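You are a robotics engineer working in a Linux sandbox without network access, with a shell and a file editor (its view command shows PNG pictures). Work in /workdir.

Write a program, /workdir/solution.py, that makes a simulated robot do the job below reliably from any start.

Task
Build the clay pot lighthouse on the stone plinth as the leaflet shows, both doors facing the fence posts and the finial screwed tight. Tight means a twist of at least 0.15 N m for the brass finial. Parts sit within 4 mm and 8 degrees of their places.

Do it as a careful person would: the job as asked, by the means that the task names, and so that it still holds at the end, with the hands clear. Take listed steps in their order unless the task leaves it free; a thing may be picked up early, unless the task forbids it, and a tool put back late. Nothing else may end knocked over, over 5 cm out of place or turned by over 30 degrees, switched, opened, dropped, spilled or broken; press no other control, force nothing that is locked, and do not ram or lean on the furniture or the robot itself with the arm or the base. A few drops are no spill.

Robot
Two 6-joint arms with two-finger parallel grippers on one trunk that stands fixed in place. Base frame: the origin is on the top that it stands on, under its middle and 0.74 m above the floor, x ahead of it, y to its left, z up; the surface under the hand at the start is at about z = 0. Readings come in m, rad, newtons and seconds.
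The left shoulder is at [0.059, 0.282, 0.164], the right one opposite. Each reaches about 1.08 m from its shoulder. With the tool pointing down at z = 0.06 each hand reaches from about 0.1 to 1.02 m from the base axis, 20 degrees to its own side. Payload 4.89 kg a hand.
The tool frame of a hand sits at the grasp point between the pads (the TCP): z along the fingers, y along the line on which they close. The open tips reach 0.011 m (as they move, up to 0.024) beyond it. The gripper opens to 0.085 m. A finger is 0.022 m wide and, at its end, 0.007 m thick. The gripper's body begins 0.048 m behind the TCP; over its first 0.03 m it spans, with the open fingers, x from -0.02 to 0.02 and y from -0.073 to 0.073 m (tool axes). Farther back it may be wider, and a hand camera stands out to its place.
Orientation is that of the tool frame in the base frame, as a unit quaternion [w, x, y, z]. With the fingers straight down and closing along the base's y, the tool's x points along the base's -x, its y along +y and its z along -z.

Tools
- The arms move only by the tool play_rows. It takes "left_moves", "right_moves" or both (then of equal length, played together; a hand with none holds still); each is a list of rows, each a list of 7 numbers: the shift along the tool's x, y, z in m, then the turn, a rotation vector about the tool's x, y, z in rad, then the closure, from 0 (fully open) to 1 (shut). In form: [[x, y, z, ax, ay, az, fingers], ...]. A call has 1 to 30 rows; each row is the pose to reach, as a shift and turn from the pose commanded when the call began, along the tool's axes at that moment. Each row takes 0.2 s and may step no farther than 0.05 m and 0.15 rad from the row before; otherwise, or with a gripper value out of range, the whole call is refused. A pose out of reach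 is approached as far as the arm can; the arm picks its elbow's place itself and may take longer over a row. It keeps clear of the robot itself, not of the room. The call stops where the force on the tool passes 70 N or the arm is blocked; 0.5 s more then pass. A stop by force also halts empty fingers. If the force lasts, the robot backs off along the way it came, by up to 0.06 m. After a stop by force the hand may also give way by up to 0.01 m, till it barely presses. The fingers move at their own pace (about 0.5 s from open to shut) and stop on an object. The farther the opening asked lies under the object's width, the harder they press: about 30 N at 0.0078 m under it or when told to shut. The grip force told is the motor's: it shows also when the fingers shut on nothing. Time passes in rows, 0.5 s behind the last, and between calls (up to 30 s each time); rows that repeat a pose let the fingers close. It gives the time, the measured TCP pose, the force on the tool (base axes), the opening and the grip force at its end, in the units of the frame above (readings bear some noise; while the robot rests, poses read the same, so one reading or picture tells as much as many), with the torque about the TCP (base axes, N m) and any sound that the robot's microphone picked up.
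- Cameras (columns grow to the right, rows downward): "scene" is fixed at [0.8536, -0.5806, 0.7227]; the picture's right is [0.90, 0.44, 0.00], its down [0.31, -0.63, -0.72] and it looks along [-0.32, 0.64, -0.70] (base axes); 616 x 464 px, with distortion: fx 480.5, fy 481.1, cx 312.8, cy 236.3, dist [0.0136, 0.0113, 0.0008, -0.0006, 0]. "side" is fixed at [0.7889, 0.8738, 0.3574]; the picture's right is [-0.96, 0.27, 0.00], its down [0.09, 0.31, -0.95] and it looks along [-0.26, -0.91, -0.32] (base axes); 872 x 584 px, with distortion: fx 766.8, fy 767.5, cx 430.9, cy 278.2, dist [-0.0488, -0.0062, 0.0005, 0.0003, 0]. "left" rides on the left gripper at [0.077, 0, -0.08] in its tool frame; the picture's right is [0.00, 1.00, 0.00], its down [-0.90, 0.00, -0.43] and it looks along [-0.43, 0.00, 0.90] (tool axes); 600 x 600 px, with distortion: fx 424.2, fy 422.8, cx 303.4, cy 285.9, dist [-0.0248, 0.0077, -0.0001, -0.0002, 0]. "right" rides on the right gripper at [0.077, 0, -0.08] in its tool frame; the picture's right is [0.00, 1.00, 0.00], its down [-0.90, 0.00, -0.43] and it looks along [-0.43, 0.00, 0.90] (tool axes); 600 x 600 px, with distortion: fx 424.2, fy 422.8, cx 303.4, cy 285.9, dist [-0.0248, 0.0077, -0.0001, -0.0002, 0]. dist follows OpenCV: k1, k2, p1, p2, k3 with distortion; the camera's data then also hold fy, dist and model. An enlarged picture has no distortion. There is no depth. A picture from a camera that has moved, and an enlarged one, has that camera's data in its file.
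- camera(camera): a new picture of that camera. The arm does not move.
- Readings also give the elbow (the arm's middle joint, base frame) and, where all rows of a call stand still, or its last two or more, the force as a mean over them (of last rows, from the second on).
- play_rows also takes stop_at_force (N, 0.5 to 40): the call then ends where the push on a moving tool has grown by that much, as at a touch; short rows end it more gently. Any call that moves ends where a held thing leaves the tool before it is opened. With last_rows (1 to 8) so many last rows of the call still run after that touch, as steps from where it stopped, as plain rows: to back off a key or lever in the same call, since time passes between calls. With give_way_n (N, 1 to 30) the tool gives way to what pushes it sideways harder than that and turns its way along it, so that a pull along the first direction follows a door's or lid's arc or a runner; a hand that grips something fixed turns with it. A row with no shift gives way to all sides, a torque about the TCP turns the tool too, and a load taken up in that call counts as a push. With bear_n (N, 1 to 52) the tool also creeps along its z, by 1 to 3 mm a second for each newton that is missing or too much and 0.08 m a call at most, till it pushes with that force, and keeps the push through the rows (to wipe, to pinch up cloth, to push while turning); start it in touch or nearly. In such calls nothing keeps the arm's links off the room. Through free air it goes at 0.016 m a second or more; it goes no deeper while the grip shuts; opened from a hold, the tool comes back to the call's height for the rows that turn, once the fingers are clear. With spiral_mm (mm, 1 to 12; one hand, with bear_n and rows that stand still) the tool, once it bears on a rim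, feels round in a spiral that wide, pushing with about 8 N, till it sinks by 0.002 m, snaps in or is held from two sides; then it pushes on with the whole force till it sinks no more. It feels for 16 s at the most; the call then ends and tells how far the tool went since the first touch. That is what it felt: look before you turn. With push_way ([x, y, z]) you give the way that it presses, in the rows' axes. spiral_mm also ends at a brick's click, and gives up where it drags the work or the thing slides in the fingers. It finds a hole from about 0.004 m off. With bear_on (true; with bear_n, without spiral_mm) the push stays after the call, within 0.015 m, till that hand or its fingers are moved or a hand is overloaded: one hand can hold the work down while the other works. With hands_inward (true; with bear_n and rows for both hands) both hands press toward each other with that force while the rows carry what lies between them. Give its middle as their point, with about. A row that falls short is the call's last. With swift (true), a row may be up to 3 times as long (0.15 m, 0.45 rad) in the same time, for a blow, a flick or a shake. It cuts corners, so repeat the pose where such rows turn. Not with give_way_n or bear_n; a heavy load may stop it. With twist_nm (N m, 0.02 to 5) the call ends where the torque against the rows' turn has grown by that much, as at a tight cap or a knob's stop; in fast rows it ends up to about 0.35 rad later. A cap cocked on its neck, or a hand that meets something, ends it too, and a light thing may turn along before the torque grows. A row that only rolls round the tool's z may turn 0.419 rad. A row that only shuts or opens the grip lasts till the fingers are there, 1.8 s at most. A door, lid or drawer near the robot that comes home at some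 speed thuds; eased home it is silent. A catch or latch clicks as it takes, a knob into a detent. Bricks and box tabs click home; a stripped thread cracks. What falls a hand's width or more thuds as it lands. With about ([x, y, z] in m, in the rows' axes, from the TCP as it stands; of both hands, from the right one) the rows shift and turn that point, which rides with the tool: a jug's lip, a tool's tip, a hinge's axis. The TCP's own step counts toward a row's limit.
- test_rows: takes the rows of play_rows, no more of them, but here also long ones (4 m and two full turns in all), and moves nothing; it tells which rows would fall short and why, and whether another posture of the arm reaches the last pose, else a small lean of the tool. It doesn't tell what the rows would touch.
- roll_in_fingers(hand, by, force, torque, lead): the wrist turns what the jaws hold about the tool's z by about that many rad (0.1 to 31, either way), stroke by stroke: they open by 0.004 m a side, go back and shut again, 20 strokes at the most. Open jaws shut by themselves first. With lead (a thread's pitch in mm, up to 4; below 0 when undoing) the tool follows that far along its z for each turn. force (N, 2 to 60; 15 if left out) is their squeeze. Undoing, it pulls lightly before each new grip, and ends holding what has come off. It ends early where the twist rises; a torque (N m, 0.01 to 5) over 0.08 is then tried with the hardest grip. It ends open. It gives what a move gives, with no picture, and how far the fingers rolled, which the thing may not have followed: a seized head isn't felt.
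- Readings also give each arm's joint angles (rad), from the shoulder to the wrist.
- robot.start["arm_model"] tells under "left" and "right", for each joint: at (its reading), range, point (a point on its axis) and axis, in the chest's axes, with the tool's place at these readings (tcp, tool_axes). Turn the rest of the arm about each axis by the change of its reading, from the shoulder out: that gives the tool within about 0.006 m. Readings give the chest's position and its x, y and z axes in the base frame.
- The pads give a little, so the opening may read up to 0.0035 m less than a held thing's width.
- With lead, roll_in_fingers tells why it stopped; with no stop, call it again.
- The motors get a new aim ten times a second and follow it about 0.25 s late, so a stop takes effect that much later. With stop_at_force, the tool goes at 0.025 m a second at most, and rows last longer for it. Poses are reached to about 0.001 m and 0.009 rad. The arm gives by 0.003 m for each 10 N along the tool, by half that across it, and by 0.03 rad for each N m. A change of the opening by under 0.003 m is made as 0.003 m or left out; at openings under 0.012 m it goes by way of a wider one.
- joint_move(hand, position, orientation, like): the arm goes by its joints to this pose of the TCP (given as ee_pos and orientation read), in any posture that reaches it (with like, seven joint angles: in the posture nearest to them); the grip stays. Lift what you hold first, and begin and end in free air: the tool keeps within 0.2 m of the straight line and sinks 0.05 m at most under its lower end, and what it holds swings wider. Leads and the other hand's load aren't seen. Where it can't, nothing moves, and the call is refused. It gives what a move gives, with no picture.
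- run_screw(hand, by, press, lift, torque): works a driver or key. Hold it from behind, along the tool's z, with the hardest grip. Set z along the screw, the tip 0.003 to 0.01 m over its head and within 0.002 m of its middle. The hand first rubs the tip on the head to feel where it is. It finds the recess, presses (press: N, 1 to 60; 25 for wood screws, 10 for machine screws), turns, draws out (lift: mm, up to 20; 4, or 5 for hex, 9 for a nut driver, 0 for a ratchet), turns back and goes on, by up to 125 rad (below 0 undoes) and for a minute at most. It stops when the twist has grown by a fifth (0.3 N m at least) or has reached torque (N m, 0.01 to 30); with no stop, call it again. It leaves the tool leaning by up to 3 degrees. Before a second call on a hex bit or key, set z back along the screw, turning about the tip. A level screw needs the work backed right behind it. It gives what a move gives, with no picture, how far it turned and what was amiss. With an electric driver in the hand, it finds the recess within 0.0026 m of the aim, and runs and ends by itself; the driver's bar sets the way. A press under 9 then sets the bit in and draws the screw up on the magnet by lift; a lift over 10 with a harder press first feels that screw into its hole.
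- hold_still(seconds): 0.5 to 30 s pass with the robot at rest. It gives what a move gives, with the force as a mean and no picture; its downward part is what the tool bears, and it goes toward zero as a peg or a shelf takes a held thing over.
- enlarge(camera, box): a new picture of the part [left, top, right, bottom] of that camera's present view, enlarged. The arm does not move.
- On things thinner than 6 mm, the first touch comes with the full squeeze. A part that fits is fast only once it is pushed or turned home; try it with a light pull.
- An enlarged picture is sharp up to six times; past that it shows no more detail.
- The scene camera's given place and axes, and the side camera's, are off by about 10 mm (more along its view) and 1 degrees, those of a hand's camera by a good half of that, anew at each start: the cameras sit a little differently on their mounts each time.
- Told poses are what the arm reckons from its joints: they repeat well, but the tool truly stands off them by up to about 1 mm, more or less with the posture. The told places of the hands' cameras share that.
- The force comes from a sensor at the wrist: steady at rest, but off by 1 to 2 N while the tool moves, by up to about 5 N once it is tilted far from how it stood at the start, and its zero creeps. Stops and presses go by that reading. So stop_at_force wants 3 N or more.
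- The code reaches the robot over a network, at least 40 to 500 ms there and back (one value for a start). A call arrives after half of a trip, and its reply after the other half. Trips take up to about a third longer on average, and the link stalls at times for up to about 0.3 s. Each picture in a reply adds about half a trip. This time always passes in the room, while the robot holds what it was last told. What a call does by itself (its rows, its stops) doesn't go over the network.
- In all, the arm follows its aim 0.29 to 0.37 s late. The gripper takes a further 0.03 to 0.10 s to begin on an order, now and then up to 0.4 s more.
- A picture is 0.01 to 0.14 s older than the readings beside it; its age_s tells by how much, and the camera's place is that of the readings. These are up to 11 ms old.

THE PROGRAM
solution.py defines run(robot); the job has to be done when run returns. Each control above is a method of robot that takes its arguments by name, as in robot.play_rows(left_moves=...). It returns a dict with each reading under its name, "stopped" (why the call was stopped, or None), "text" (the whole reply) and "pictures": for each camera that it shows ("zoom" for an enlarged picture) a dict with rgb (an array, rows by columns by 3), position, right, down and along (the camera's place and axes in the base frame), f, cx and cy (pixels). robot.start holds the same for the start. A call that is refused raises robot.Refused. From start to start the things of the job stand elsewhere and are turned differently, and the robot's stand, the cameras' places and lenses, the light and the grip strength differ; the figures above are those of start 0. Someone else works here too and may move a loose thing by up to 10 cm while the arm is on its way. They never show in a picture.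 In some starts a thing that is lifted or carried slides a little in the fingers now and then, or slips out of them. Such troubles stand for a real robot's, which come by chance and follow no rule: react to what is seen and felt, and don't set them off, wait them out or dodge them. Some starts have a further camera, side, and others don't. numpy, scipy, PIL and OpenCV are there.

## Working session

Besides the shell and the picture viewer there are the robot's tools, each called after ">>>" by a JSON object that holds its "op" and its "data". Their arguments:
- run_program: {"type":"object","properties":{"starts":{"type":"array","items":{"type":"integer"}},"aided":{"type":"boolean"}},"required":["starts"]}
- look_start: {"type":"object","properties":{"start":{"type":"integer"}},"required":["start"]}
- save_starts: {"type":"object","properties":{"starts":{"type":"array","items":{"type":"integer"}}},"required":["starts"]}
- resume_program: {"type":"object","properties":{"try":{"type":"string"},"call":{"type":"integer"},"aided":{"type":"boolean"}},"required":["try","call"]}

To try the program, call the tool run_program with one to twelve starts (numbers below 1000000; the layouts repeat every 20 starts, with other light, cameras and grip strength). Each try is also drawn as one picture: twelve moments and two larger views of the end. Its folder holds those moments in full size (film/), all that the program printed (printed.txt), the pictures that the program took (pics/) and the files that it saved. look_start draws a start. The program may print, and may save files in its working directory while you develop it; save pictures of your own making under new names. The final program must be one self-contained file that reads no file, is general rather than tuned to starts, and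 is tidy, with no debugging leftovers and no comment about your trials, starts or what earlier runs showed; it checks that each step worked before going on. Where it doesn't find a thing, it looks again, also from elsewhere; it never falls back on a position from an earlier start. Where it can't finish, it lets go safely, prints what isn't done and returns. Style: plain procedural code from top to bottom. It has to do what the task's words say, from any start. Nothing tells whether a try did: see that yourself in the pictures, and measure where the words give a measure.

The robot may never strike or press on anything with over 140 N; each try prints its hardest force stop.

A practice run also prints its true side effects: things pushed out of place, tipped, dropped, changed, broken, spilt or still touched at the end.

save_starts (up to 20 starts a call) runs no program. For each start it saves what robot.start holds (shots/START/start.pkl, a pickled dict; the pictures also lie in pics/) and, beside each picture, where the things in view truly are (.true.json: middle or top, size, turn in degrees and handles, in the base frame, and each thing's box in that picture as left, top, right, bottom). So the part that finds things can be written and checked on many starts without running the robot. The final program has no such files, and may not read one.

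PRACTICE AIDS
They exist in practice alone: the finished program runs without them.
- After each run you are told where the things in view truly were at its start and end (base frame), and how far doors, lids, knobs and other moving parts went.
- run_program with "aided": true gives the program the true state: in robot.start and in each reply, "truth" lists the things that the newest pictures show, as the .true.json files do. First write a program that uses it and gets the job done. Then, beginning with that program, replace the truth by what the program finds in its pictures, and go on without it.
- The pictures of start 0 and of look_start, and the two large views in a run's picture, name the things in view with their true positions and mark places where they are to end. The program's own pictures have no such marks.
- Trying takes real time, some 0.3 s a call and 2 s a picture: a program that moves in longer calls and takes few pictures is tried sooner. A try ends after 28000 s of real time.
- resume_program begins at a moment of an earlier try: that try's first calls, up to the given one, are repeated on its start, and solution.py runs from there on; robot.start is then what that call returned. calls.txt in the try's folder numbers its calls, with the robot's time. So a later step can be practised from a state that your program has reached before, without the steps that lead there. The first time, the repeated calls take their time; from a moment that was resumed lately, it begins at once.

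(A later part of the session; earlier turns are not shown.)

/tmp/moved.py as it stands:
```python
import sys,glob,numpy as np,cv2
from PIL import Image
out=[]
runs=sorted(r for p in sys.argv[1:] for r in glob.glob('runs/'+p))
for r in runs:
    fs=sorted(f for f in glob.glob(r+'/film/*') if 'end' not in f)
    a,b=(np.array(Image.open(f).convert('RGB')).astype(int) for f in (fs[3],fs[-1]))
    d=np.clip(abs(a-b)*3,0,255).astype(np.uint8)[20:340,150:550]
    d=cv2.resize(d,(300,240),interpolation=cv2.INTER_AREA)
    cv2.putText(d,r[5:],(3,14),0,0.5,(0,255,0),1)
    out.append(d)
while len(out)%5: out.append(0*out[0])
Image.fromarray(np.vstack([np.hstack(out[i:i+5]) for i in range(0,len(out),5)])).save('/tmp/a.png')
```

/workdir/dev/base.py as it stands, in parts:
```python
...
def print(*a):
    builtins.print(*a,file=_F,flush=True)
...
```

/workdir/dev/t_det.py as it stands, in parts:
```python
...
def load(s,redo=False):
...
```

>>> {"op": "run_program", "data": {"starts": [136,125,150,126,147,141,143,144,149,152,157,159]}}

```text
start 136: the program ran to its end; ended at 1047 s after 498 calls; force stops 0; side effects: none; picture: runs/036_start136/film.png
truly, at the start (base frame, m): stone plinth middle [0.473, 0.006, 0.112], turned 80.0 degrees; white tower pot middle [0.341, -0.326, 0.038], turned -78.0 degrees; cane spacer middle [0.668, -0.112, 0.018], turned -40.0 degrees; red tower pot middle [0.658, -0.316, 0.033], turned 37.0 degrees; cane spacer middle [0.515, -0.198, 0.027], turned 60.0 degrees; small tower pot middle [0.614, -0.205, 0.035], turned -84.0 degrees; gallery saucer middle [0.637, 0.139, 0.013], turned -61.0 degrees; lantern bead middle [0.494, 0.264, 0.022], turned 87.0 degrees; lantern roof middle [0.46, 0.433, 0.008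], turned -76.0 degrees; cottage pot middle [0.494, -0.374, 0.027], turned -14.0 degrees; cottage roof middle [0.284, 0.3, 0.012], turned -150.0 degrees; fence post middle [0.649, -0.006, 0.022], turned 178.0 degrees; fence post middle [0.345, 0.283, 0.022], turned -93.0 degrees; fence post middle [0.554, 0.22, 0.031], turned -147.0 degrees; fence post middle [0.681, 0.316, 0.022], turned -13.0 degrees; brass finial middle [0.497, 0.324, 0.021], turned 87.0 degrees
truly, at the end (base frame, m): stone plinth middle [0.473, 0.006, 0.112], turned 80.0 degrees; white tower pot middle [0.455, 0.051, 0.055], turned 79.0 degrees; cane spacer middle [0.456, 0.051, 0.106], turned -21.0 degrees; red tower pot middle [0.456, 0.05, 0.101], turned 45.0 degrees; cane spacer middle [0.455, 0.051, 0.147], turned 64.0 degrees; small tower pot middle [0.456, 0.049, 0.144], turned -81.0 degrees; gallery saucer middle [0.455, 0.049, 0.176], turned -70.0 degrees; lantern bead middle [0.456, 0.051, 0.187], turned 76.0 degrees; lantern roof middle [0.455, 0.05, 0.208], turned -73.0 degrees; cottage pot middle [0.436, -0.043, 0.043], turned 78.0 degrees; cottage roof middle [0.435, -0.043, 0.076], turned -160.0 degrees; fence post middle [0.512, -0.077, 0.032], turned -177.0 degrees; fence post middle [0.54, 0.07, 0.032], turned -88.0 degrees; fence post middle [0.522, -0.028, 0.032], turned -142.0 degrees; fence post middle [0.531, 0.021, 0.032], turned -38.0 degrees; brass finial middle [0.455, 0.05, 0.228], turned -175.0 degrees
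The finial took a twist of 0.25 N m and held 0.23 N m in a new grip.
The lighthouse is built.

start 125: the program ran to its end; ended at 834 s after 472 calls; force stops 0; side effects: none; picture: runs/036_start125/film.png
truly, at the start (base frame, m): stone plinth middle [0.463, 0.018, 0.112], turned 94.0 degrees; white tower pot middle [0.44, -0.436, 0.033], turned 54.0 degrees; cane spacer middle [0.605, -0.073, 0.018], turned -169.0 degrees; red tower pot middle [0.422, -0.189, 0.037], turned 124.0 degrees; cane spacer middle [0.403, -0.303, 0.027], turned 7.0 degrees; small tower pot middle [0.654, -0.289, 0.031], turned 10.0 degrees; gallery saucer middle [0.434, 0.415, 0.007], turned 161.0 degrees; lantern bead middle [0.492, 0.269, 0.022], turned 84.0 degrees; lantern roof middle [0.631, 0.216, 0.017], turned -30.0 degrees; cottage pot middle [0.642, -0.369, 0.026], turned 90.0 degrees; cottage roof middle [0.631, 0.046, 0.012], turned 36.0 degrees; fence post middle [0.465, 0.194, 0.031], turned 180.0 degrees; fence post middle [0.651, 0.412, 0.022], turned -131.0 degrees; fence post middle [0.315, 0.286, 0.022], turned 13.0 degrees; fence post middle [0.543, 0.293, 0.031], turned -105.0 degrees; brass finial middle [0.498, 0.329, 0.021], turned 84.0 degrees
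truly, at the end (base frame, m): stone plinth middle [0.462, 0.019, 0.112], turned 95.0 degrees; white tower pot middle [0.434, 0.057, 0.055], turned 95.0 degrees; cane spacer middle [0.434, 0.057, 0.147], turned -166.0 degrees; red tower pot middle [0.434, 0.057, 0.101], turned 158.0 degrees; cane spacer middle [0.434, 0.058, 0.106], turned 25.0 degrees; small tower pot middle [0.435, 0.056, 0.144], turned 15.0 degrees; gallery saucer middle [0.434, 0.056, 0.176], turned 164.0 degrees; lantern bead middle [0.433, 0.057, 0.187], turned 132.0 degrees; lantern roof middle [0.434, 0.057, 0.208], turned -27.0 degrees; cottage pot middle [0.438, -0.038, 0.043], turned 94.0 degrees; cottage roof middle [0.438, -0.038, 0.076], turned 41.0 degrees; fence post middle [0.522, -0.052, 0.032], turned 169.0 degrees; fence post middle [0.514, 0.048, 0.032], turned -142.0 degrees; fence post middle [0.51, 0.098, 0.032], turned 17.0 degrees; fence post middle [0.518, -0.001, 0.032], turned -101.0 degrees; brass finial middle [0.434, 0.057, 0.228], turned 180.0 degrees
The finial took a twist of 0.25 N m and held 0.22 N m in a new grip.
The lighthouse is built.

start 150: the program ran to its end; ended at 1061 s after 551 calls; force stops 0; side effects: none; picture: runs/036_start150/film.png
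truly, at the start (base frame, m): stone plinth middle [0.404, 0.084, 0.112], turned 97.0 degrees; white tower pot middle [0.357, -0.244, 0.042], turned -144.0 degrees; cane spacer middle [0.576, -0.023, 0.018], turned -80.0 degrees; red tower pot middle [0.565, 0.135, 0.028], turned -41.0 degrees; cane spacer middle [0.624, 0.01, 0.018], turned 116.0 degrees; small tower pot middle [0.477, -0.143, 0.035], turned -50.0 degrees; gallery saucer middle [0.502, 0.375, 0.016], turned 168.0 degrees; lantern bead middle [0.441, 0.34, 0.022], turned 85.0 degrees; lantern roof middle [0.277, 0.395, 0.008], turned -88.0 degrees; cottage pot middle [0.566, -0.327, 0.021], turned 122.0 degrees; cottage roof middle [0.57, 0.238, 0.021], turned 46.0 degrees; fence post middle [0.565, 0.473, 0.022], turned 75.0 degrees; fence post middle [0.629, 0.36, 0.022], turned 154.0 degrees; fence post middle [0.566, 0.328, 0.031], turned 105.0 degrees; fence post middle [0.481, 0.494, 0.022], turned -22.0 degrees; brass finial middle [0.447, 0.4, 0.021], turned 85.0 degrees
truly, at the end (base frame, m): stone plinth middle [0.403, 0.084, 0.112], turned 97.0 degrees; white tower pot middle [0.374, 0.122, 0.055], turned 99.0 degrees; cane spacer middle [0.373, 0.12, 0.147], turned -73.0 degrees; red tower pot middle [0.373, 0.121, 0.101], turned -19.0 degrees; cane spacer middle [0.374, 0.121, 0.106], turned 140.0 degrees; small tower pot middle [0.374, 0.121, 0.144], turned -44.0 degrees; gallery saucer middle [0.374, 0.121, 0.176], turned 157.0 degrees; lantern bead middle [0.373, 0.121, 0.187], turned 106.0 degrees; lantern roof middle [0.374, 0.121, 0.208], turned -98.0 degrees; cottage pot middle [0.382, 0.026, 0.043], turned 98.0 degrees; cottage roof middle [0.381, 0.026, 0.076], turned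 53.0 degrees; fence post middle [0.448, 0.165, 0.032], turned 161.0 degrees; fence post middle [0.46, 0.066, 0.032], turned 146.0 degrees; fence post middle [0.466, 0.016, 0.032], turned 157.0 degrees; fence post middle [0.454, 0.115, 0.032], turned 60.0 degrees; brass finial middle [0.373, 0.121, 0.228], turned 178.0 degrees
Trouble: the finial slipped out of the fingers
The finial took a twist of 0.25 N m and held 0.27 N m in a new grip.
The lighthouse is built.

start 126: the program ran to its end; ended at 1075 s after 594 calls; force stops 0; side effects: none; picture: runs/036_start126/film.png
truly, at the start (base frame, m): stone plinth middle [0.449, -0.017, 0.112], turned 83.0 degrees; white tower pot middle [0.365, -0.364, 0.038], turned -91.0 degrees; cane spacer middle [0.294, -0.307, 0.018], turned 63.0 degrees; red tower pot middle [0.553, -0.185, 0.037], turned -106.0 degrees; cane spacer middle [0.594, -0.378, 0.018], turned 161.0 degrees; small tower pot middle [0.614, -0.024, 0.026], turned -77.0 degrees; gallery saucer middle [0.503, 0.151, 0.016], turned 178.0 degrees; lantern bead middle [0.48, 0.255, 0.022], turned 90.0 degrees; lantern roof middle [0.502, 0.407, 0.008], turned 72.0 degrees; cottage pot middle [0.678, -0.288, 0.021], turned -15.0 degrees; cottage roof middle [0.639, 0.103, 0.012], turned -74.0 degrees; fence post middle [0.57, 0.373, 0.007], turned 178.0 degrees; fence post middle [0.376, 0.333, 0.031], turned -133.0 degrees; fence post middle [0.367, 0.292, 0.031], turned -9.0 degrees; fence post middle [0.666, 0.169, 0.022], turned 46.0 degrees; brass finial middle [0.48, 0.315, 0.021], turned 90.0 degrees
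truly, at the end (base frame, m): stone plinth middle [0.448, -0.016, 0.112], turned 83.0 degrees; white tower pot middle [0.428, 0.027, 0.055], turned 83.0 degrees; cane spacer middle [0.428, 0.026, 0.147], turned 72.0 degrees; red tower pot middle [0.428, 0.026, 0.101], turned -113.0 degrees; cane spacer middle [0.429, 0.027, 0.106], turned 171.0 degrees; small tower pot middle [0.428, 0.026, 0.144], turned -55.0 degrees; gallery saucer middle [0.428, 0.026, 0.176], turned 170.0 degrees; lantern bead middle [0.428, 0.026, 0.187], turned 82.0 degrees; lantern roof middle [0.428, 0.026, 0.208], turned 63.0 degrees; cottage pot middle [0.414, -0.067, 0.043], turned 81.0 degrees; cottage roof middle [0.413, -0.067, 0.076], turned -67.0 degrees; fence post middle [0.505, 0.003, 0.032], turned -94.0 degrees; fence post middle [0.51, 0.052, 0.032], turned -119.0 degrees; fence post middle [0.498, -0.047, 0.032], turned -16.0 degrees; fence post middle [0.493, -0.097, 0.032], turned 70.0 degrees; brass finial middle [0.428, 0.027, 0.228], turned 176.0 degrees
Trouble: the spacer isn't where it was
The finial took a twist of 0.25 N m and held 0.25 N m in a new grip.
Trouble: the post slipped out of the fingers
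The lighthouse is built.

start 147: the program ran to its end; ended at 1148 s after 610 calls; force stops 0; side effects: none; picture: runs/036_start147/film.png
truly, at the start (base frame, m): stone plinth middle [0.462, 0.087, 0.112], turned 98.0 degrees; white tower pot middle [0.381, -0.208, 0.042], turned -73.0 degrees; cane spacer middle [0.449, -0.303, 0.018], turned 130.0 degrees; red tower pot middle [0.654, -0.092, 0.033], turned -86.0 degrees; cane spacer middle [0.602, -0.169, 0.027], turned 119.0 degrees; small tower pot middle [0.591, -0.273, 0.031], turned -38.0 degrees; gallery saucer middle [0.635, 0.038, 0.007], turned 35.0 degrees; lantern bead middle [0.48, 0.355, 0.022], turned 90.0 degrees; lantern roof middle [0.614, 0.366, 0.017], turned 82.0 degrees; cottage pot middle [0.387, -0.066, 0.03], turned 93.0 degrees; cottage roof middle [0.697, 0.294, 0.012], turned 121.0 degrees; fence post middle [0.349, 0.358, 0.022], turned -124.0 degrees; fence post middle [0.566, 0.499, 0.022], turned -6.0 degrees; fence post middle [0.589, 0.472, 0.007], turned 178.0 degrees; fence post middle [0.549, 0.574, 0.022], turned -31.0 degrees; brass finial middle [0.48, 0.415, 0.021], turned 90.0 degrees
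truly, at the end (base frame, m): stone plinth middle [0.462, 0.087, 0.112], turned 98.0 degrees; white tower pot middle [0.431, 0.123, 0.055], turned 97.0 degrees; cane spacer middle [0.432, 0.124, 0.147], turned 136.0 degrees; red tower pot middle [0.431, 0.124, 0.101], turned -48.0 degrees; cane spacer middle [0.432, 0.124, 0.106], turned 126.0 degrees; small tower pot middle [0.432, 0.124, 0.144], turned -22.0 degrees; gallery saucer middle [0.431, 0.123, 0.176], turned 26.0 degrees; lantern bead middle [0.432, 0.124, 0.187], turned 111.0 degrees; lantern roof middle [0.432, 0.123, 0.208], turned 81.0 degrees; cottage pot middle [0.442, 0.029, 0.043], turned 96.0 degrees; cottage roof middle [0.442, 0.029, 0.076], turned 143.0 degrees; fence post middle [0.526, 0.02, 0.032], turned -116.0 degrees; fence post middle [0.518, 0.07, 0.032], turned 118.0 degrees; fence post middle [0.505, 0.169, 0.032], turned -101.0 degrees; fence post middle [0.512, 0.119, 0.032], turned 109.0 degrees; brass finial middle [0.432, 0.124, 0.228], turned -180.0 degrees
Trouble: the small pot isn't where it was
The finial took a twist of 0.25 N m and held 0.22 N m in a new grip.
Trouble: the fingers met something by the post
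Trouble: the fingers met something by the post
The lighthouse is built.

start 141: the program ran to its end; ended at 821 s after 470 calls; force stops 0; side effects: none; picture: runs/036_start141/film.png
truly, at the start (base frame, m): stone plinth middle [0.466, -0.014, 0.112], turned 82.0 degrees; white tower pot middle [0.425, -0.326, 0.042], turned 31.0 degrees; cane spacer middle [0.647, -0.182, 0.027], turned 7.0 degrees; red tower pot middle [0.643, -0.337, 0.034], turned -1.0 degrees; cane spacer middle [0.682, -0.04, 0.018], turned 97.0 degrees; small tower pot middle [0.644, -0.123, 0.03], turned 91.0 degrees; gallery saucer middle [0.465, 0.148, 0.016], turned 27.0 degrees; lantern bead middle [0.48, 0.255, 0.022], turned 90.0 degrees; lantern roof middle [0.664, 0.401, 0.008], turned -134.0 degrees; cottage pot middle [0.566, -0.211, 0.03], turned -142.0 degrees; cottage roof middle [0.65, 0.039, 0.012], turned -21.0 degrees; fence post middle [0.636, 0.113, 0.022], turned 36.0 degrees; fence post middle [0.514, 0.456, 0.022], turned -11.0 degrees; fence post middle [0.54, 0.276, 0.031], turned -134.0 degrees; fence post middle [0.579, 0.192, 0.031], turned -141.0 degrees; brass finial middle [0.48, 0.315, 0.021], turned 90.0 degrees
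truly, at the end (base frame, m): stone plinth middle [0.465, -0.013, 0.112], turned 82.0 degrees; white tower pot middle [0.446, 0.029, 0.055], turned 81.0 degrees; cane spacer middle [0.447, 0.03, 0.106], turned 28.0 degrees; red tower pot middle [0.446, 0.03, 0.101], turned 24.0 degrees; cane spacer middle [0.446, 0.03, 0.147], turned 103.0 degrees; small tower pot middle [0.447, 0.031, 0.144], turned 110.0 degrees; gallery saucer middle [0.446, 0.029, 0.176], turned 35.0 degrees; lantern bead middle [0.446, 0.029, 0.187], turned 51.0 degrees; lantern roof middle [0.447, 0.03, 0.208], turned -129.0 degrees; cottage pot middle [0.43, -0.063, 0.043], turned 81.0 degrees; cottage roof middle [0.43, -0.064, 0.076], turned -13.0 degrees; fence post middle [0.516, -0.046, 0.032], turned 28.0 degrees; fence post middle [0.529, 0.054, 0.032], turned -4.0 degrees; fence post middle [0.523, 0.004, 0.032], turned -157.0 degrees; fence post middle [0.509, -0.094, 0.032], turned -134.0 degrees; brass finial middle [0.446, 0.03, 0.228], turned -170.0 degrees
The finial took a twist of 0.25 N m and held 0.21 N m in a new grip.
The lighthouse is built.

start 143: the program ran to its end; ended at 948 s after 459 calls; force stops 0; side effects: none; picture: runs/036_start143/film.png
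truly, at the start (base frame, m): stone plinth middle [0.442, 0.01, 0.112], turned 95.0 degrees; white tower pot middle [0.407, -0.366, 0.04], turned 55.0 degrees; cane spacer middle [0.64, -0.023, 0.018], turned 80.0 degrees; red tower pot middle [0.585, -0.232, 0.037], turned -125.0 degrees; cane spacer middle [0.632, -0.082, 0.018], turned 39.0 degrees; small tower pot middle [0.663, -0.367, 0.03], turned 14.0 degrees; gallery saucer middle [0.318, 0.313, 0.007], turned -57.0 degrees; lantern bead middle [0.499, 0.249, 0.022], turned 91.0 degrees; lantern roof middle [0.589, 0.467, 0.008], turned 129.0 degrees; cottage pot middle [0.572, -0.349, 0.03], turned -76.0 degrees; cottage roof middle [0.643, 0.036, 0.012], turned 70.0 degrees; fence post middle [0.613, 0.117, 0.022], turned 158.0 degrees; fence post middle [0.532, 0.286, 0.031], turned -83.0 degrees; fence post middle [0.632, 0.201, 0.031], turned -15.0 degrees; fence post middle [0.596, 0.382, 0.022], turned -76.0 degrees; brass finial middle [0.498, 0.309, 0.021], turned 91.0 degrees
truly, at the end (base frame, m): stone plinth middle [0.441, 0.011, 0.112], turned 95.0 degrees; white tower pot middle [0.414, 0.05, 0.055], turned 95.0 degrees; cane spacer middle [0.414, 0.049, 0.147], turned 80.0 degrees; red tower pot middle [0.414, 0.049, 0.101], turned -137.0 degrees; cane spacer middle [0.414, 0.049, 0.106], turned 58.0 degrees; small tower pot middle [0.413, 0.05, 0.144], turned 40.0 degrees; gallery saucer middle [0.414, 0.049, 0.176], turned -55.0 degrees; lantern bead middle [0.413, 0.049, 0.187], turned 47.0 degrees; lantern roof middle [0.413, 0.049, 0.208], turned 130.0 degrees; cottage pot middle [0.418, -0.047, 0.043], turned 92.0 degrees; cottage roof middle [0.418, -0.046, 0.076], turned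 75.0 degrees; fence post middle [0.501, -0.06, 0.032], turned 163.0 degrees; fence post middle [0.494, 0.04, 0.032], turned -93.0 degrees; fence post middle [0.497, -0.009, 0.032], turned -10.0 degrees; fence post middle [0.489, 0.09, 0.032], turned -71.0 degrees; brass finial middle [0.413, 0.049, 0.228], turned 158.0 degrees
The finial took a twist of 0.25 N m and held 0.18 N m in a new grip.
The lighthouse is built.

start 144: the program ran to its end; ended at 801 s after 459 calls; force stops 0; side effects: none; picture: runs/036_start144/film.png
truly, at the start (base frame, m): stone plinth middle [0.47, -0.017, 0.112], turned 91.0 degrees; white tower pot middle [0.446, -0.426, 0.033], turned 178.0 degrees; cane spacer middle [0.382, -0.156, 0.027], turned 52.0 degrees; red tower pot middle [0.564, -0.327, 0.037], turned 44.0 degrees; cane spacer middle [0.396, -0.301, 0.027], turned -22.0 degrees; small tower pot middle [0.648, -0.135, 0.03], turned -33.0 degrees; gallery saucer middle [0.64, 0.426, 0.007], turned 56.0 degrees; lantern bead middle [0.48, 0.255, 0.022], turned 90.0 degrees; lantern roof middle [0.453, 0.178, 0.017], turned -61.0 degrees; cottage pot middle [0.663, -0.338, 0.021], turned 99.0 degrees; cottage roof middle [0.429, 0.454, 0.012], turned -69.0 degrees; fence post middle [0.37, 0.204, 0.031], turned 53.0 degrees; fence post middle [0.511, 0.39, 0.022], turned 174.0 degrees; fence post middle [0.661, 0.149, 0.007], turned 90.0 degrees; fence post middle [0.668, 0.258, 0.022], turned 139.0 degrees; brass finial middle [0.48, 0.315, 0.021], turned 90.0 degrees
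truly, at the end (base frame, m): stone plinth middle [0.469, -0.016, 0.112], turned 91.0 degrees; white tower pot middle [0.443, 0.024, 0.055], turned 95.0 degrees; cane spacer middle [0.444, 0.022, 0.106], turned 54.0 degrees; red tower pot middle [0.444, 0.023, 0.101], turned 89.0 degrees; cane spacer middle [0.444, 0.023, 0.147], turned -21.0 degrees; small tower pot middle [0.443, 0.024, 0.144], turned -8.0 degrees; gallery saucer middle [0.445, 0.023, 0.176], turned 57.0 degrees; lantern bead middle [0.444, 0.023, 0.187], turned 105.0 degrees; lantern roof middle [0.444, 0.023, 0.208], turned -61.0 degrees; cottage pot middle [0.443, -0.072, 0.043], turned 91.0 degrees; cottage roof middle [0.443, -0.071, 0.076], turned -82.0 degrees; fence post middle [0.523, 0.01, 0.032], turned 55.0 degrees; fence post middle [0.524, -0.04, 0.032], turned 175.0 degrees; fence post middle [0.522, 0.06, 0.032], turned 57.0 degrees; fence post middle [0.525, -0.09, 0.032], turned 141.0 degrees; brass finial middle [0.444, 0.023, 0.228], turned -174.0 degrees
The finial took a twist of 0.25 N m and held 0.21 N m in a new grip.
The lighthouse is built.

start 149: the program ran to its end; ended at 1059 s after 515 calls; force stops 0; side effects: none; picture: runs/036_start149/film.png
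truly, at the start (base frame, m): stone plinth middle [0.46, 0.013, 0.112], turned 77.0 degrees; white tower pot middle [0.42, -0.295, 0.042], turned 90.0 degrees; cane spacer middle [0.526, -0.187, 0.027], turned 102.0 degrees; red tower pot middle [0.44, -0.198, 0.037], turned -110.0 degrees; cane spacer middle [0.307, -0.312, 0.018], turned 167.0 degrees; small tower pot middle [0.655, -0.313, 0.031], turned 14.0 degrees; gallery saucer middle [0.64, -0.014, 0.007], turned 41.0 degrees; lantern bead middle [0.48, 0.255, 0.022], turned 90.0 degrees; lantern roof middle [0.356, 0.25, 0.014], turned -105.0 degrees; cottage pot middle [0.644, -0.11, 0.021], turned 109.0 degrees; cottage roof middle [0.647, 0.08, 0.012], turned -74.0 degrees; fence post middle [0.43, 0.196, 0.031], turned 146.0 degrees; fence post middle [0.384, 0.19, 0.031], turned -30.0 degrees; fence post middle [0.48, 0.411, 0.022], turned 166.0 degrees; fence post middle [0.528, 0.416, 0.022], turned 24.0 degrees; brass finial middle [0.48, 0.315, 0.021], turned 90.0 degrees
truly, at the end (base frame, m): stone plinth middle [0.459, 0.015, 0.112], turned 78.0 degrees; white tower pot middle [0.443, 0.06, 0.055], turned 77.0 degrees; cane spacer middle [0.444, 0.059, 0.106], turned 103.0 degrees; red tower pot middle [0.443, 0.059, 0.101], turned -79.0 degrees; cane spacer middle [0.443, 0.059, 0.147], turned 167.0 degrees; small tower pot middle [0.442, 0.059, 0.144], turned 44.0 degrees; gallery saucer middle [0.443, 0.059, 0.176], turned 41.0 degrees; lantern bead middle [0.443, 0.059, 0.187], turned 74.0 degrees; lantern roof middle [0.443, 0.06, 0.208], turned -108.0 degrees; cottage pot middle [0.42, -0.033, 0.043], turned 77.0 degrees; cottage roof middle [0.42, -0.033, 0.076], turned -72.0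 degrees; fence post middle [0.496, -0.07, 0.032], turned 134.0 degrees; fence post middle [0.506, -0.021, 0.032], turned -28.0 degrees; fence post middle [0.528, 0.077, 0.032], turned 169.0 degrees; fence post middle [0.517, 0.028, 0.032], turned 26.0 degrees; brass finial middle [0.443, 0.059, 0.228], turned -174.0 degrees
Trouble: the lantern roof isn't where it was
The finial took a twist of 0.21 N m and held 0.18 N m in a new grip.
The lighthouse is built.

start 152: the program ran to its end; ended at 1021 s after 454 calls; force stops 0; side effects: none; picture: runs/036_start152/film.png
truly, at the start (base frame, m): stone plinth middle [0.46, 0.019, 0.112], turned 101.0 degrees; white tower pot middle [0.41, -0.292, 0.042], turned 91.0 degrees; cane spacer middle [0.317, -0.318, 0.018], turned 65.0 degrees; red tower pot middle [0.611, -0.259, 0.037], turned -91.0 degrees; cane spacer middle [0.508, -0.155, 0.027], turned -55.0 degrees; small tower pot middle [0.614, -0.363, 0.031], turned 67.0 degrees; gallery saucer middle [0.467, 0.424, 0.007], turned -99.0 degrees; lantern bead middle [0.48, 0.255, 0.022], turned 90.0 degrees; lantern roof middle [0.641, 0.194, 0.015], turned -179.0 degrees; cottage pot middle [0.501, -0.322, 0.03], turned 81.0 degrees; cottage roof middle [0.649, -0.075, 0.012], turned 162.0 degrees; fence post middle [0.646, 0.101, 0.022], turned 67.0 degrees; fence post middle [0.242, 0.269, 0.022], turned 36.0 degrees; fence post middle [0.678, 0.35, 0.022], turned -156.0 degrees; fence post middle [0.403, 0.409, 0.022], turned -96.0 degrees; brass finial middle [0.48, 0.315, 0.021], turned 90.0 degrees
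truly, at the end (base frame, m): stone plinth middle [0.459, 0.019, 0.112], turned 101.0 degrees; white tower pot middle [0.426, 0.054, 0.055], turned 102.0 degrees; cane spacer middle [0.427, 0.053, 0.147], turned 86.0 degrees; red tower pot middle [0.425, 0.053, 0.101], turned -96.0 degrees; cane spacer middle [0.426, 0.053, 0.106], turned -90.0 degrees; small tower pot middle [0.426, 0.054, 0.144], turned 84.0 degrees; gallery saucer middle [0.427, 0.053, 0.176], turned -103.0 degrees; lantern bead middle [0.426, 0.053, 0.187], turned 55.0 degrees; lantern roof middle [0.426, 0.053, 0.208], turned 175.0 degrees; cottage pot middle [0.442, -0.04, 0.043], turned 103.0 degrees; cottage roof middle [0.443, -0.04, 0.076], turned 158.0 degrees; fence post middle [0.526, -0.043, 0.032], turned 64.0 degrees; fence post middle [0.497, 0.103, 0.032], turned 62.0 degrees; fence post middle [0.517, 0.005, 0.032], turned -160.0 degrees; fence post middle [0.507, 0.055, 0.032], turned -9.0 degrees; brass finial middle [0.427, 0.054, 0.228], turned 175.0 degrees
The finial took a twist of 0.25 N m and held 0.27 N m in a new grip.
The lighthouse is built.

start 157: the program ran to its end; ended at 863 s after 526 calls; force stops 0; side effects: none; picture: runs/036_start157/film.png
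truly, at the start (base frame, m): stone plinth middle [0.474, 0.075, 0.112], turned 87.0 degrees; white tower pot middle [0.424, -0.333, 0.038], turned 26.0 degrees; cane spacer middle [0.56, -0.255, 0.027], turned -84.0 degrees; red tower pot middle [0.613, 0.043, 0.028], turned -82.0 degrees; cane spacer middle [0.435, -0.183, 0.027], turned -7.0 degrees; small tower pot middle [0.647, -0.211, 0.035], turned 59.0 degrees; gallery saucer middle [0.285, 0.366, 0.007], turned 61.0 degrees; lantern bead middle [0.48, 0.305, 0.022], turned 90.0 degrees; lantern roof middle [0.62, 0.291, 0.017], turned -89.0 degrees; cottage pot middle [0.417, -0.119, 0.03], turned 39.0 degrees; cottage roof middle [0.7, 0.217, 0.012], turned -21.0 degrees; fence post middle [0.655, 0.466, 0.022], turned 44.0 degrees; fence post middle [0.678, 0.369, 0.022], turned -57.0 degrees; fence post middle [0.68, 0.135, 0.022], turned -89.0 degrees; fence post middle [0.326, 0.304, 0.022], turned 68.0 degrees; brass finial middle [0.48, 0.365, 0.021], turned 90.0 degrees
truly, at the end (base frame, m): stone plinth middle [0.473, 0.076, 0.112], turned 87.0 degrees; white tower pot middle [0.449, 0.118, 0.055], turned 87.0 degrees; cane spacer middle [0.452, 0.117, 0.106], turned -56.0 degrees; red tower pot middle [0.45, 0.117, 0.101], turned -71.0 degrees; cane spacer middle [0.451, 0.116, 0.147], turned 4.0 degrees; small tower pot middle [0.451, 0.117, 0.144], turned 70.0 degrees; gallery saucer middle [0.452, 0.117, 0.176], turned 56.0 degrees; lantern bead middle [0.451, 0.118, 0.187], turned 71.0 degrees; lantern roof middle [0.451, 0.117, 0.208], turned -94.0 degrees; cottage pot middle [0.442, 0.022, 0.043], turned 87.0 degrees; cottage roof middle [0.443, 0.023, 0.076], turned -18.0 degrees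; fence post middle [0.531, 0.148, 0.032], turned -169.0 degrees; fence post middle [0.529, 0.098, 0.032], turned 150.0 degrees; fence post middle [0.526, 0.048, 0.032], turned -167.0 degrees; fence post middle [0.523, -0.002, 0.032], turned 65.0 degrees; brass finial middle [0.451, 0.117, 0.228], turned -178.0 degrees
The finial took a twist of 0.25 N m and held 0.20 N m in a new grip.
Trouble: the post doesn't go on
The lighthouse is built.

start 159: the program ran to its end; ended at 1112 s after 533 calls; force stops 0; side effects: none; picture: runs/036_start159/film.png
truly, at the start (base frame, m): stone plinth middle [0.457, 0.058, 0.112], turned 82.0 degrees; white tower pot middle [0.445, -0.121, 0.042], turned -38.0 degrees; cane spacer middle [0.535, -0.31, 0.018], turned 17.0 degrees; red tower pot middle [0.613, 0.016, 0.028], turned -49.0 degrees; cane spacer middle [0.67, -0.259, 0.018], turned 80.0 degrees; small tower pot middle [0.678, -0.176, 0.026], turned 99.0 degrees; gallery saucer middle [0.399, 0.334, 0.016], turned 11.0 degrees; lantern bead middle [0.499, 0.291, 0.022], turned 90.0 degrees; lantern roof middle [0.598, 0.309, 0.017], turned 38.0 degrees; cottage pot middle [0.385, -0.234, 0.03], turned -61.0 degrees; cottage roof middle [0.633, 0.173, 0.018], turned 22.0 degrees; fence post middle [0.268, 0.35, 0.022], turned 25.0 degrees; fence post middle [0.677, 0.237, 0.007], turned -90.0 degrees; fence post middle [0.567, 0.44, 0.022], turned -129.0 degrees; fence post middle [0.682, 0.32, 0.022], turned 133.0 degrees; brass finial middle [0.499, 0.351, 0.021], turned 90.0 degrees
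truly, at the end (base frame, m): stone plinth middle [0.457, 0.059, 0.112], turned 83.0 degrees; white tower pot middle [0.436, 0.102, 0.055], turned 82.0 degrees; cane spacer middle [0.438, 0.102, 0.106], turned 24.0 degrees; red tower pot middle [0.437, 0.102, 0.101], turned -30.0 degrees; cane spacer middle [0.438, 0.101, 0.147], turned 102.0 degrees; small tower pot middle [0.437, 0.102, 0.144], turned 120.0 degrees; gallery saucer middle [0.438, 0.101, 0.176], turned 12.0 degrees; lantern bead middle [0.438, 0.101, 0.187], turned 111.0 degrees; lantern roof middle [0.437, 0.101, 0.208], turned 37.0 degrees; cottage pot middle [0.423, 0.008, 0.043], turned 81.0 degrees; cottage roof middle [0.422, 0.008, 0.076], turned 1.0 degrees; fence post middle [0.514, 0.076, 0.032], turned 18.0 degrees; fence post middle [0.52, 0.126, 0.032], turned 84.0 degrees; fence post middle [0.508, 0.027, 0.032], turned -136.0 degrees; fence post middle [0.5, -0.023, 0.032], turned 171.0 degrees; brass finial middle [0.437, 0.102, 0.228], turned -168.0 degrees
Trouble: the red pot slipped out of the fingers
The finial took a twist of 0.25 N m and held 0.19 N m in a new grip.
The lighthouse is built.
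```

```bash
cd /workdir && python3 /tmp/moved.py '036_*' && cp /tmp/a.png /tmp/moved036.png && python3 - <<'E'
import glob,numpy as np,cv2
from PIL import Image
out=[]
for r in sorted(glob.glob('runs/036_*')):
    f=sorted(glob.glob(r+'/film/*'))[-1]
    im=np.array(Image.open(f).convert('RGB'))
    d=cv2.resize(im[60:340,180:460],(420,420),interpolation=cv2.INTER_CUBIC)
    cv2.putText(d,r[5:],(3,16),0,0.6,(0,255,0),2)
    out.append(d)
Image.fromarray(np.vstack([np.hstack(out[i:i+4]) for i in range(0,12,4)])).save('/tmp/ends036.png')
E
cmp solution.py runs/036_start147/solution.py && echo same; ls runs/036_start147/pics | tail -12; ls runs/036_start147/pics | wc -l
```

```text
same
648_left.json
648_left.png
651_right.json
651_right.png
652_left.json
652_left.png
656_left.json
656_left.png
661_left.json
661_left.png
662_right.json
662_right.png
466
```

View /tmp/ends036.png

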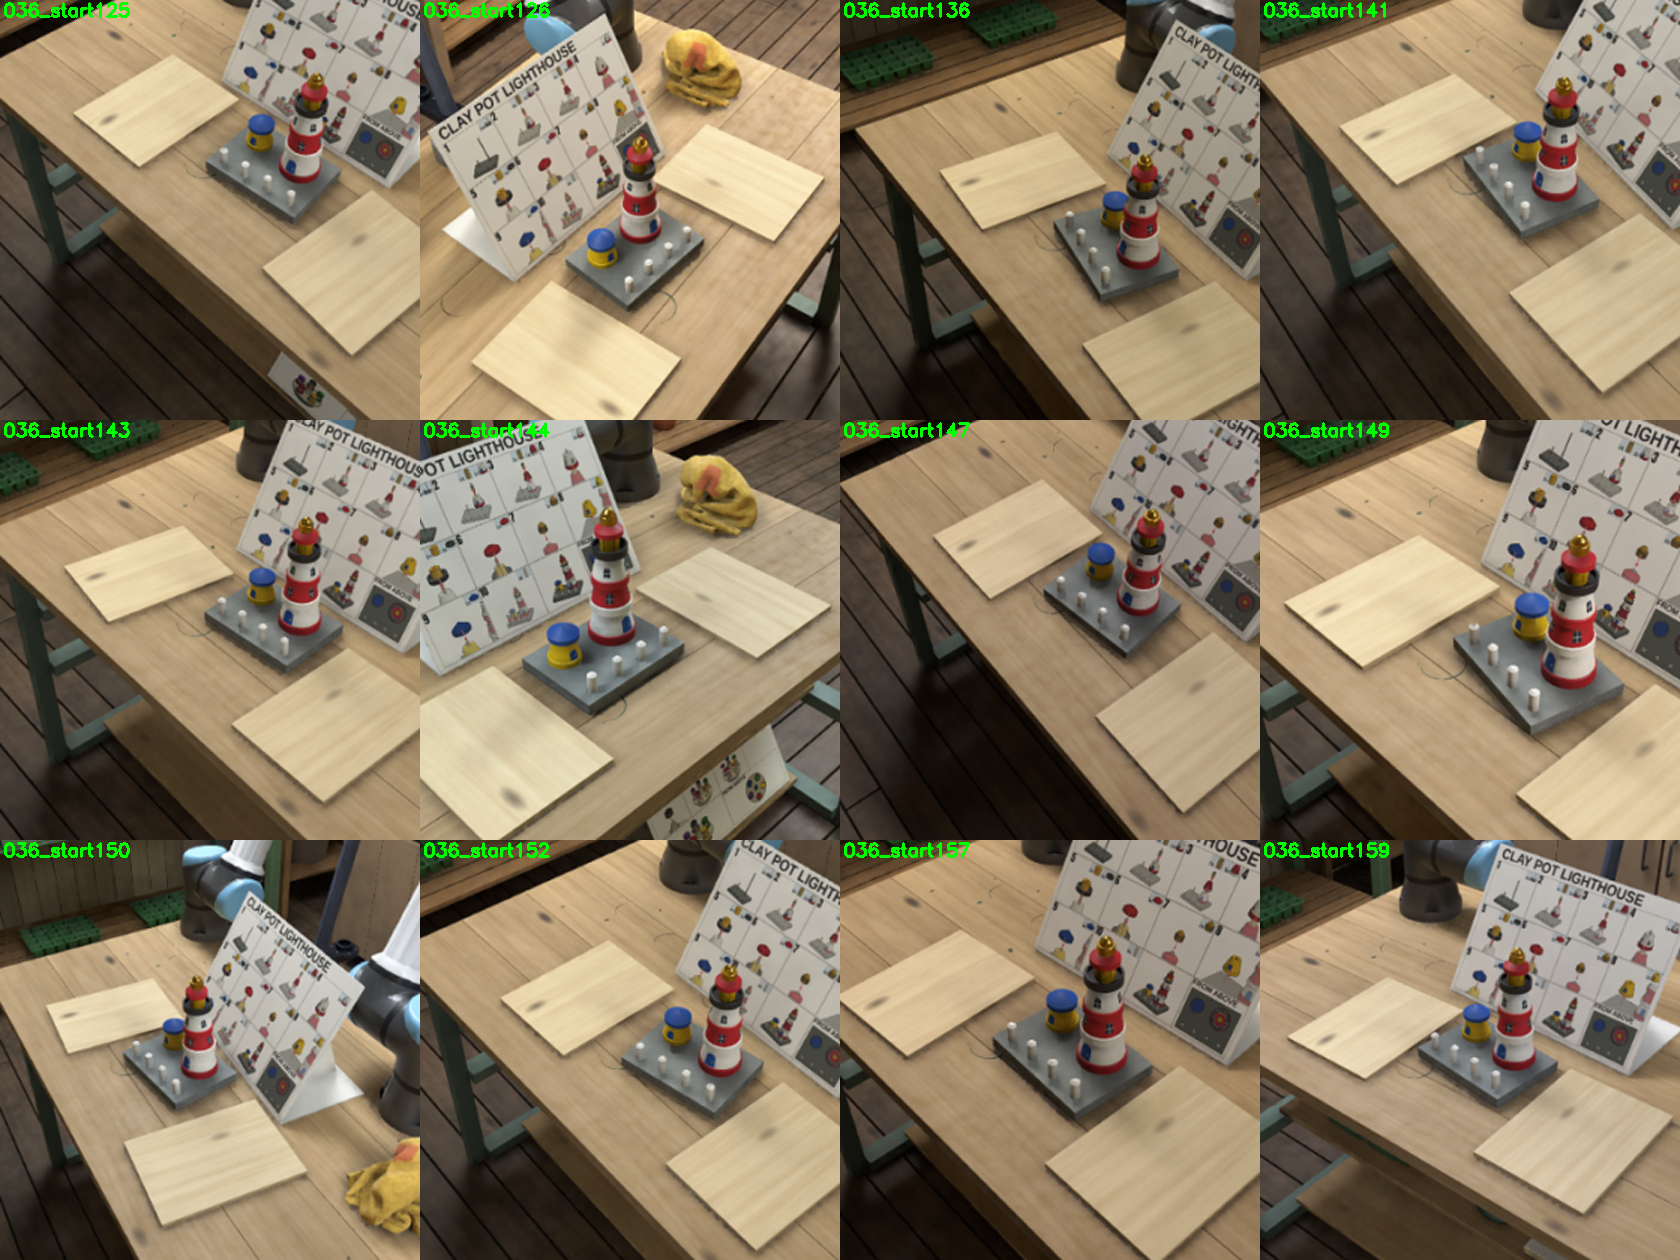

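View /tmp/moved036.png

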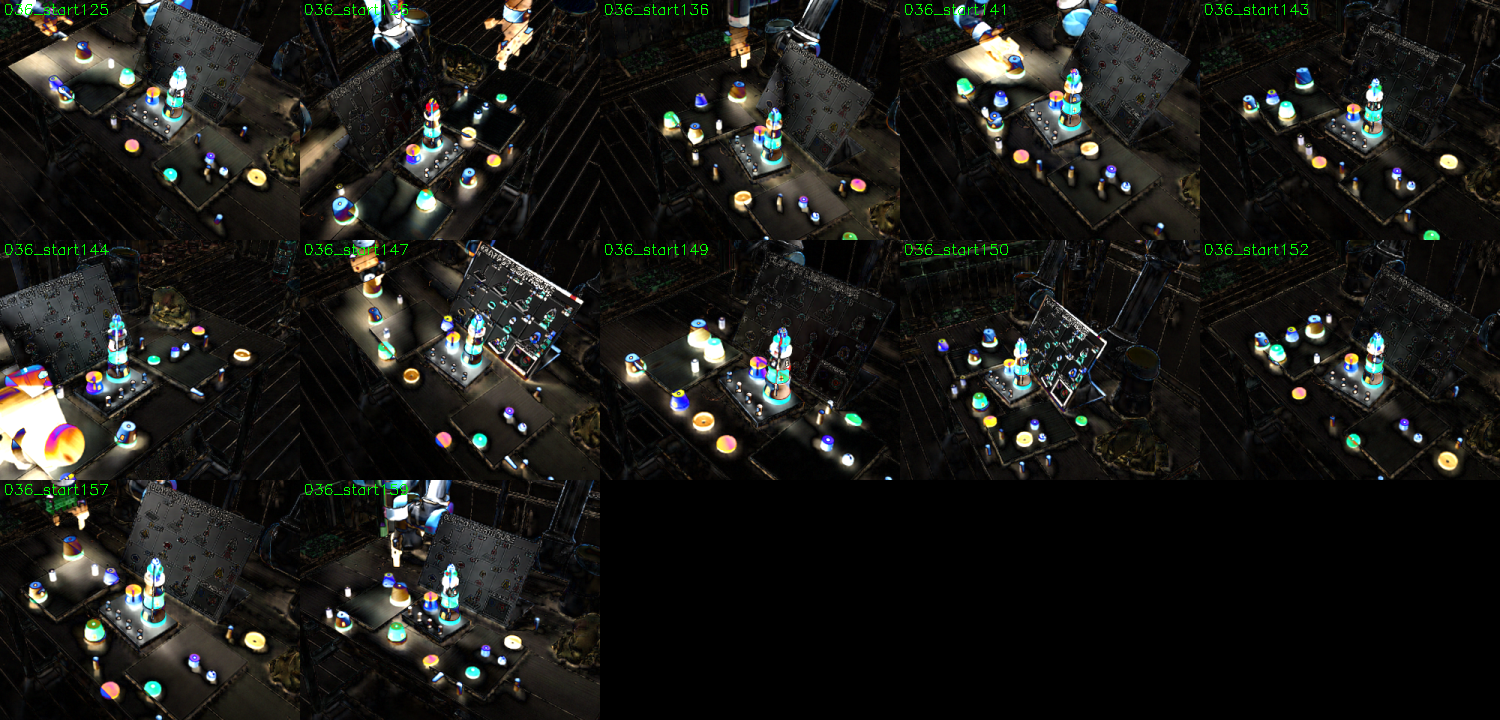

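View /workdir/runs/036_start147/film.png

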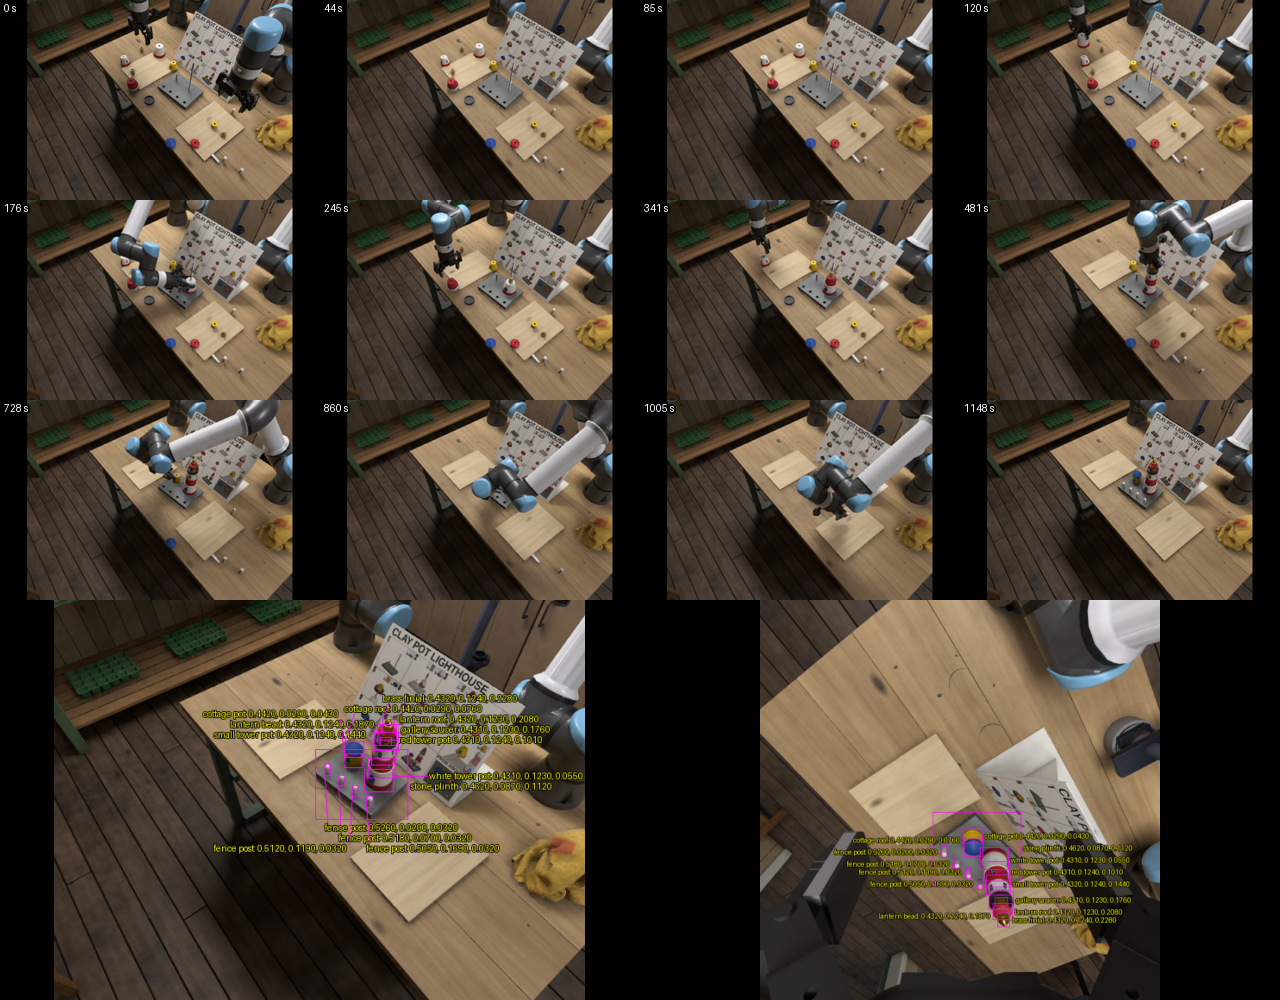

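```bash
cd /workdir && python3 - <<'E'
import glob,json,numpy as np,cv2
from PIL import Image
for s in (147,150):
    fs=sorted(glob.glob(f'runs/036_start{s}/film/*'))
    a,b=(cv2.cvtColor(np.array(Image.open(f).convert('RGB')),cv2.COLOR_RGB2GRAY) for f in (fs[2],fs[-1]))
    mask=np.zeros_like(a); mask[30:200,340:490]=(a[30:200,340:490]>0)
    p=cv2.goodFeaturesToTrack(a,300,0.03,4,mask=mask)
    q,st,err=cv2.calcOpticalFlowPyrLK(a,b,p,None,winSize=(21,21),maxLevel=2)
    back,_,_=cv2.calcOpticalFlowPyrLK(b,a,q,None,winSize=(21,21),maxLevel=2)
    n=np.linalg.norm((q-p)[:,0],axis=1); ok=(np.linalg.norm((back-p)[:,0],axis=1)<0.3)&(err[:,0]<15)&(n>0.5)
    print(s,ok.sum(),'px shift 50/90/100%',np.percentile(n[ok],[50,90,100]).round(1))
posts={126:[(0.505,0.003),(0.51,0.052),(0.498,-0.047),(0.493,-0.097)],144:[(0.523,0.01),(0.524,-0.04),(0.522,0.06),(0.525,-0.09)],
147:[(0.526,0.02),(0.518,0.07),(0.505,0.169),(0.512,0.119)],157:[(0.531,0.148),(0.529,0.098),(0.526,0.048),(0.523,-0.002)],159:[(0.514,0.076),(0.52,0.126),(0.508,0.027),(0.5,-0.023)]}
rows=[]
for s,P in posts.items():
    js=sorted(glob.glob(f'runs/036_start{s}/pics/*.json'),key=lambda f:int(f.split('/')[-1].split('_')[0]))[-3:]
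    row=[]
    for x,y in P:
        best=None
        for j in js:
            c=json.load(open(j)); d=np.array([x,y,0.046])-c['position']; z=d@c['along']
            u,v=c['cx']+c['f']*(d@c['right'])/z,c['cy']+c['f']*(d@c['down'])/z
            if z>0 and 30<u<570 and 30<v<570 and (best is None or z<=best[0]+0.02): best=(z,u,v,j,c['f'])
        if best is None: row.append(np.zeros((240,240,3),np.uint8)); continue
        z,u,v,j,f=best; h=int(0.022*f/z)
        im=np.array(Image.open(j[:-5]+'.png').convert('RGB'))
        t=cv2.resize(cv2.getRectSubPix(im,(2*h,2*h),(float(u),float(v))),(240,240),interpolation=cv2.INTER_CUBIC)
        cv2.putText(t,str(s),(3,16),0,0.6,(0,255,0),2); row.append(t)
    rows.append(np.hstack(row))
Image.fromarray(np.vstack(rows)).save('/tmp/posts036.png')
E
```

```text
147 175 px shift 50/90/100% [3.1 4.8 5.4]
150 40 px shift 50/90/100% [2.  2.7 3. ]
```

View /tmp/posts036.png

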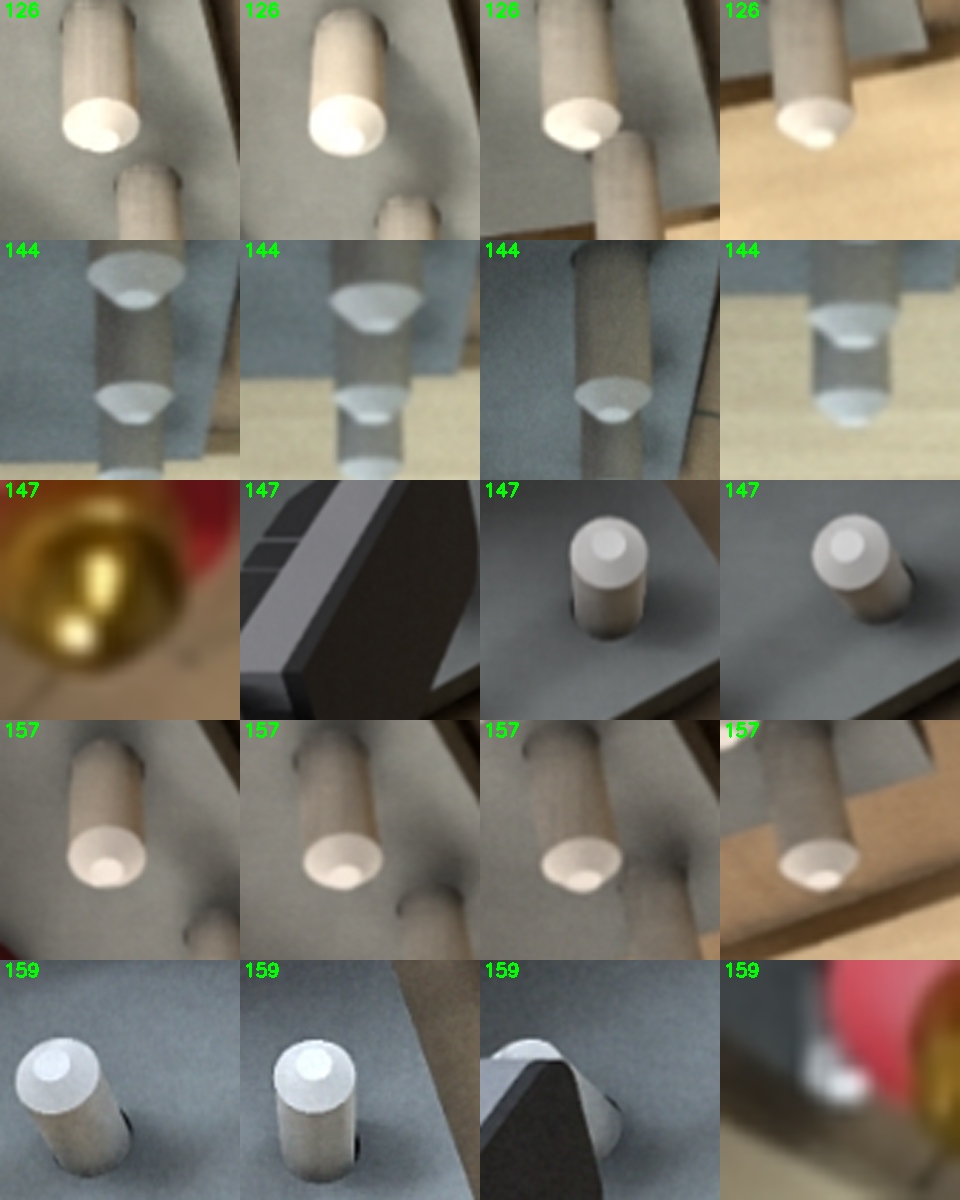

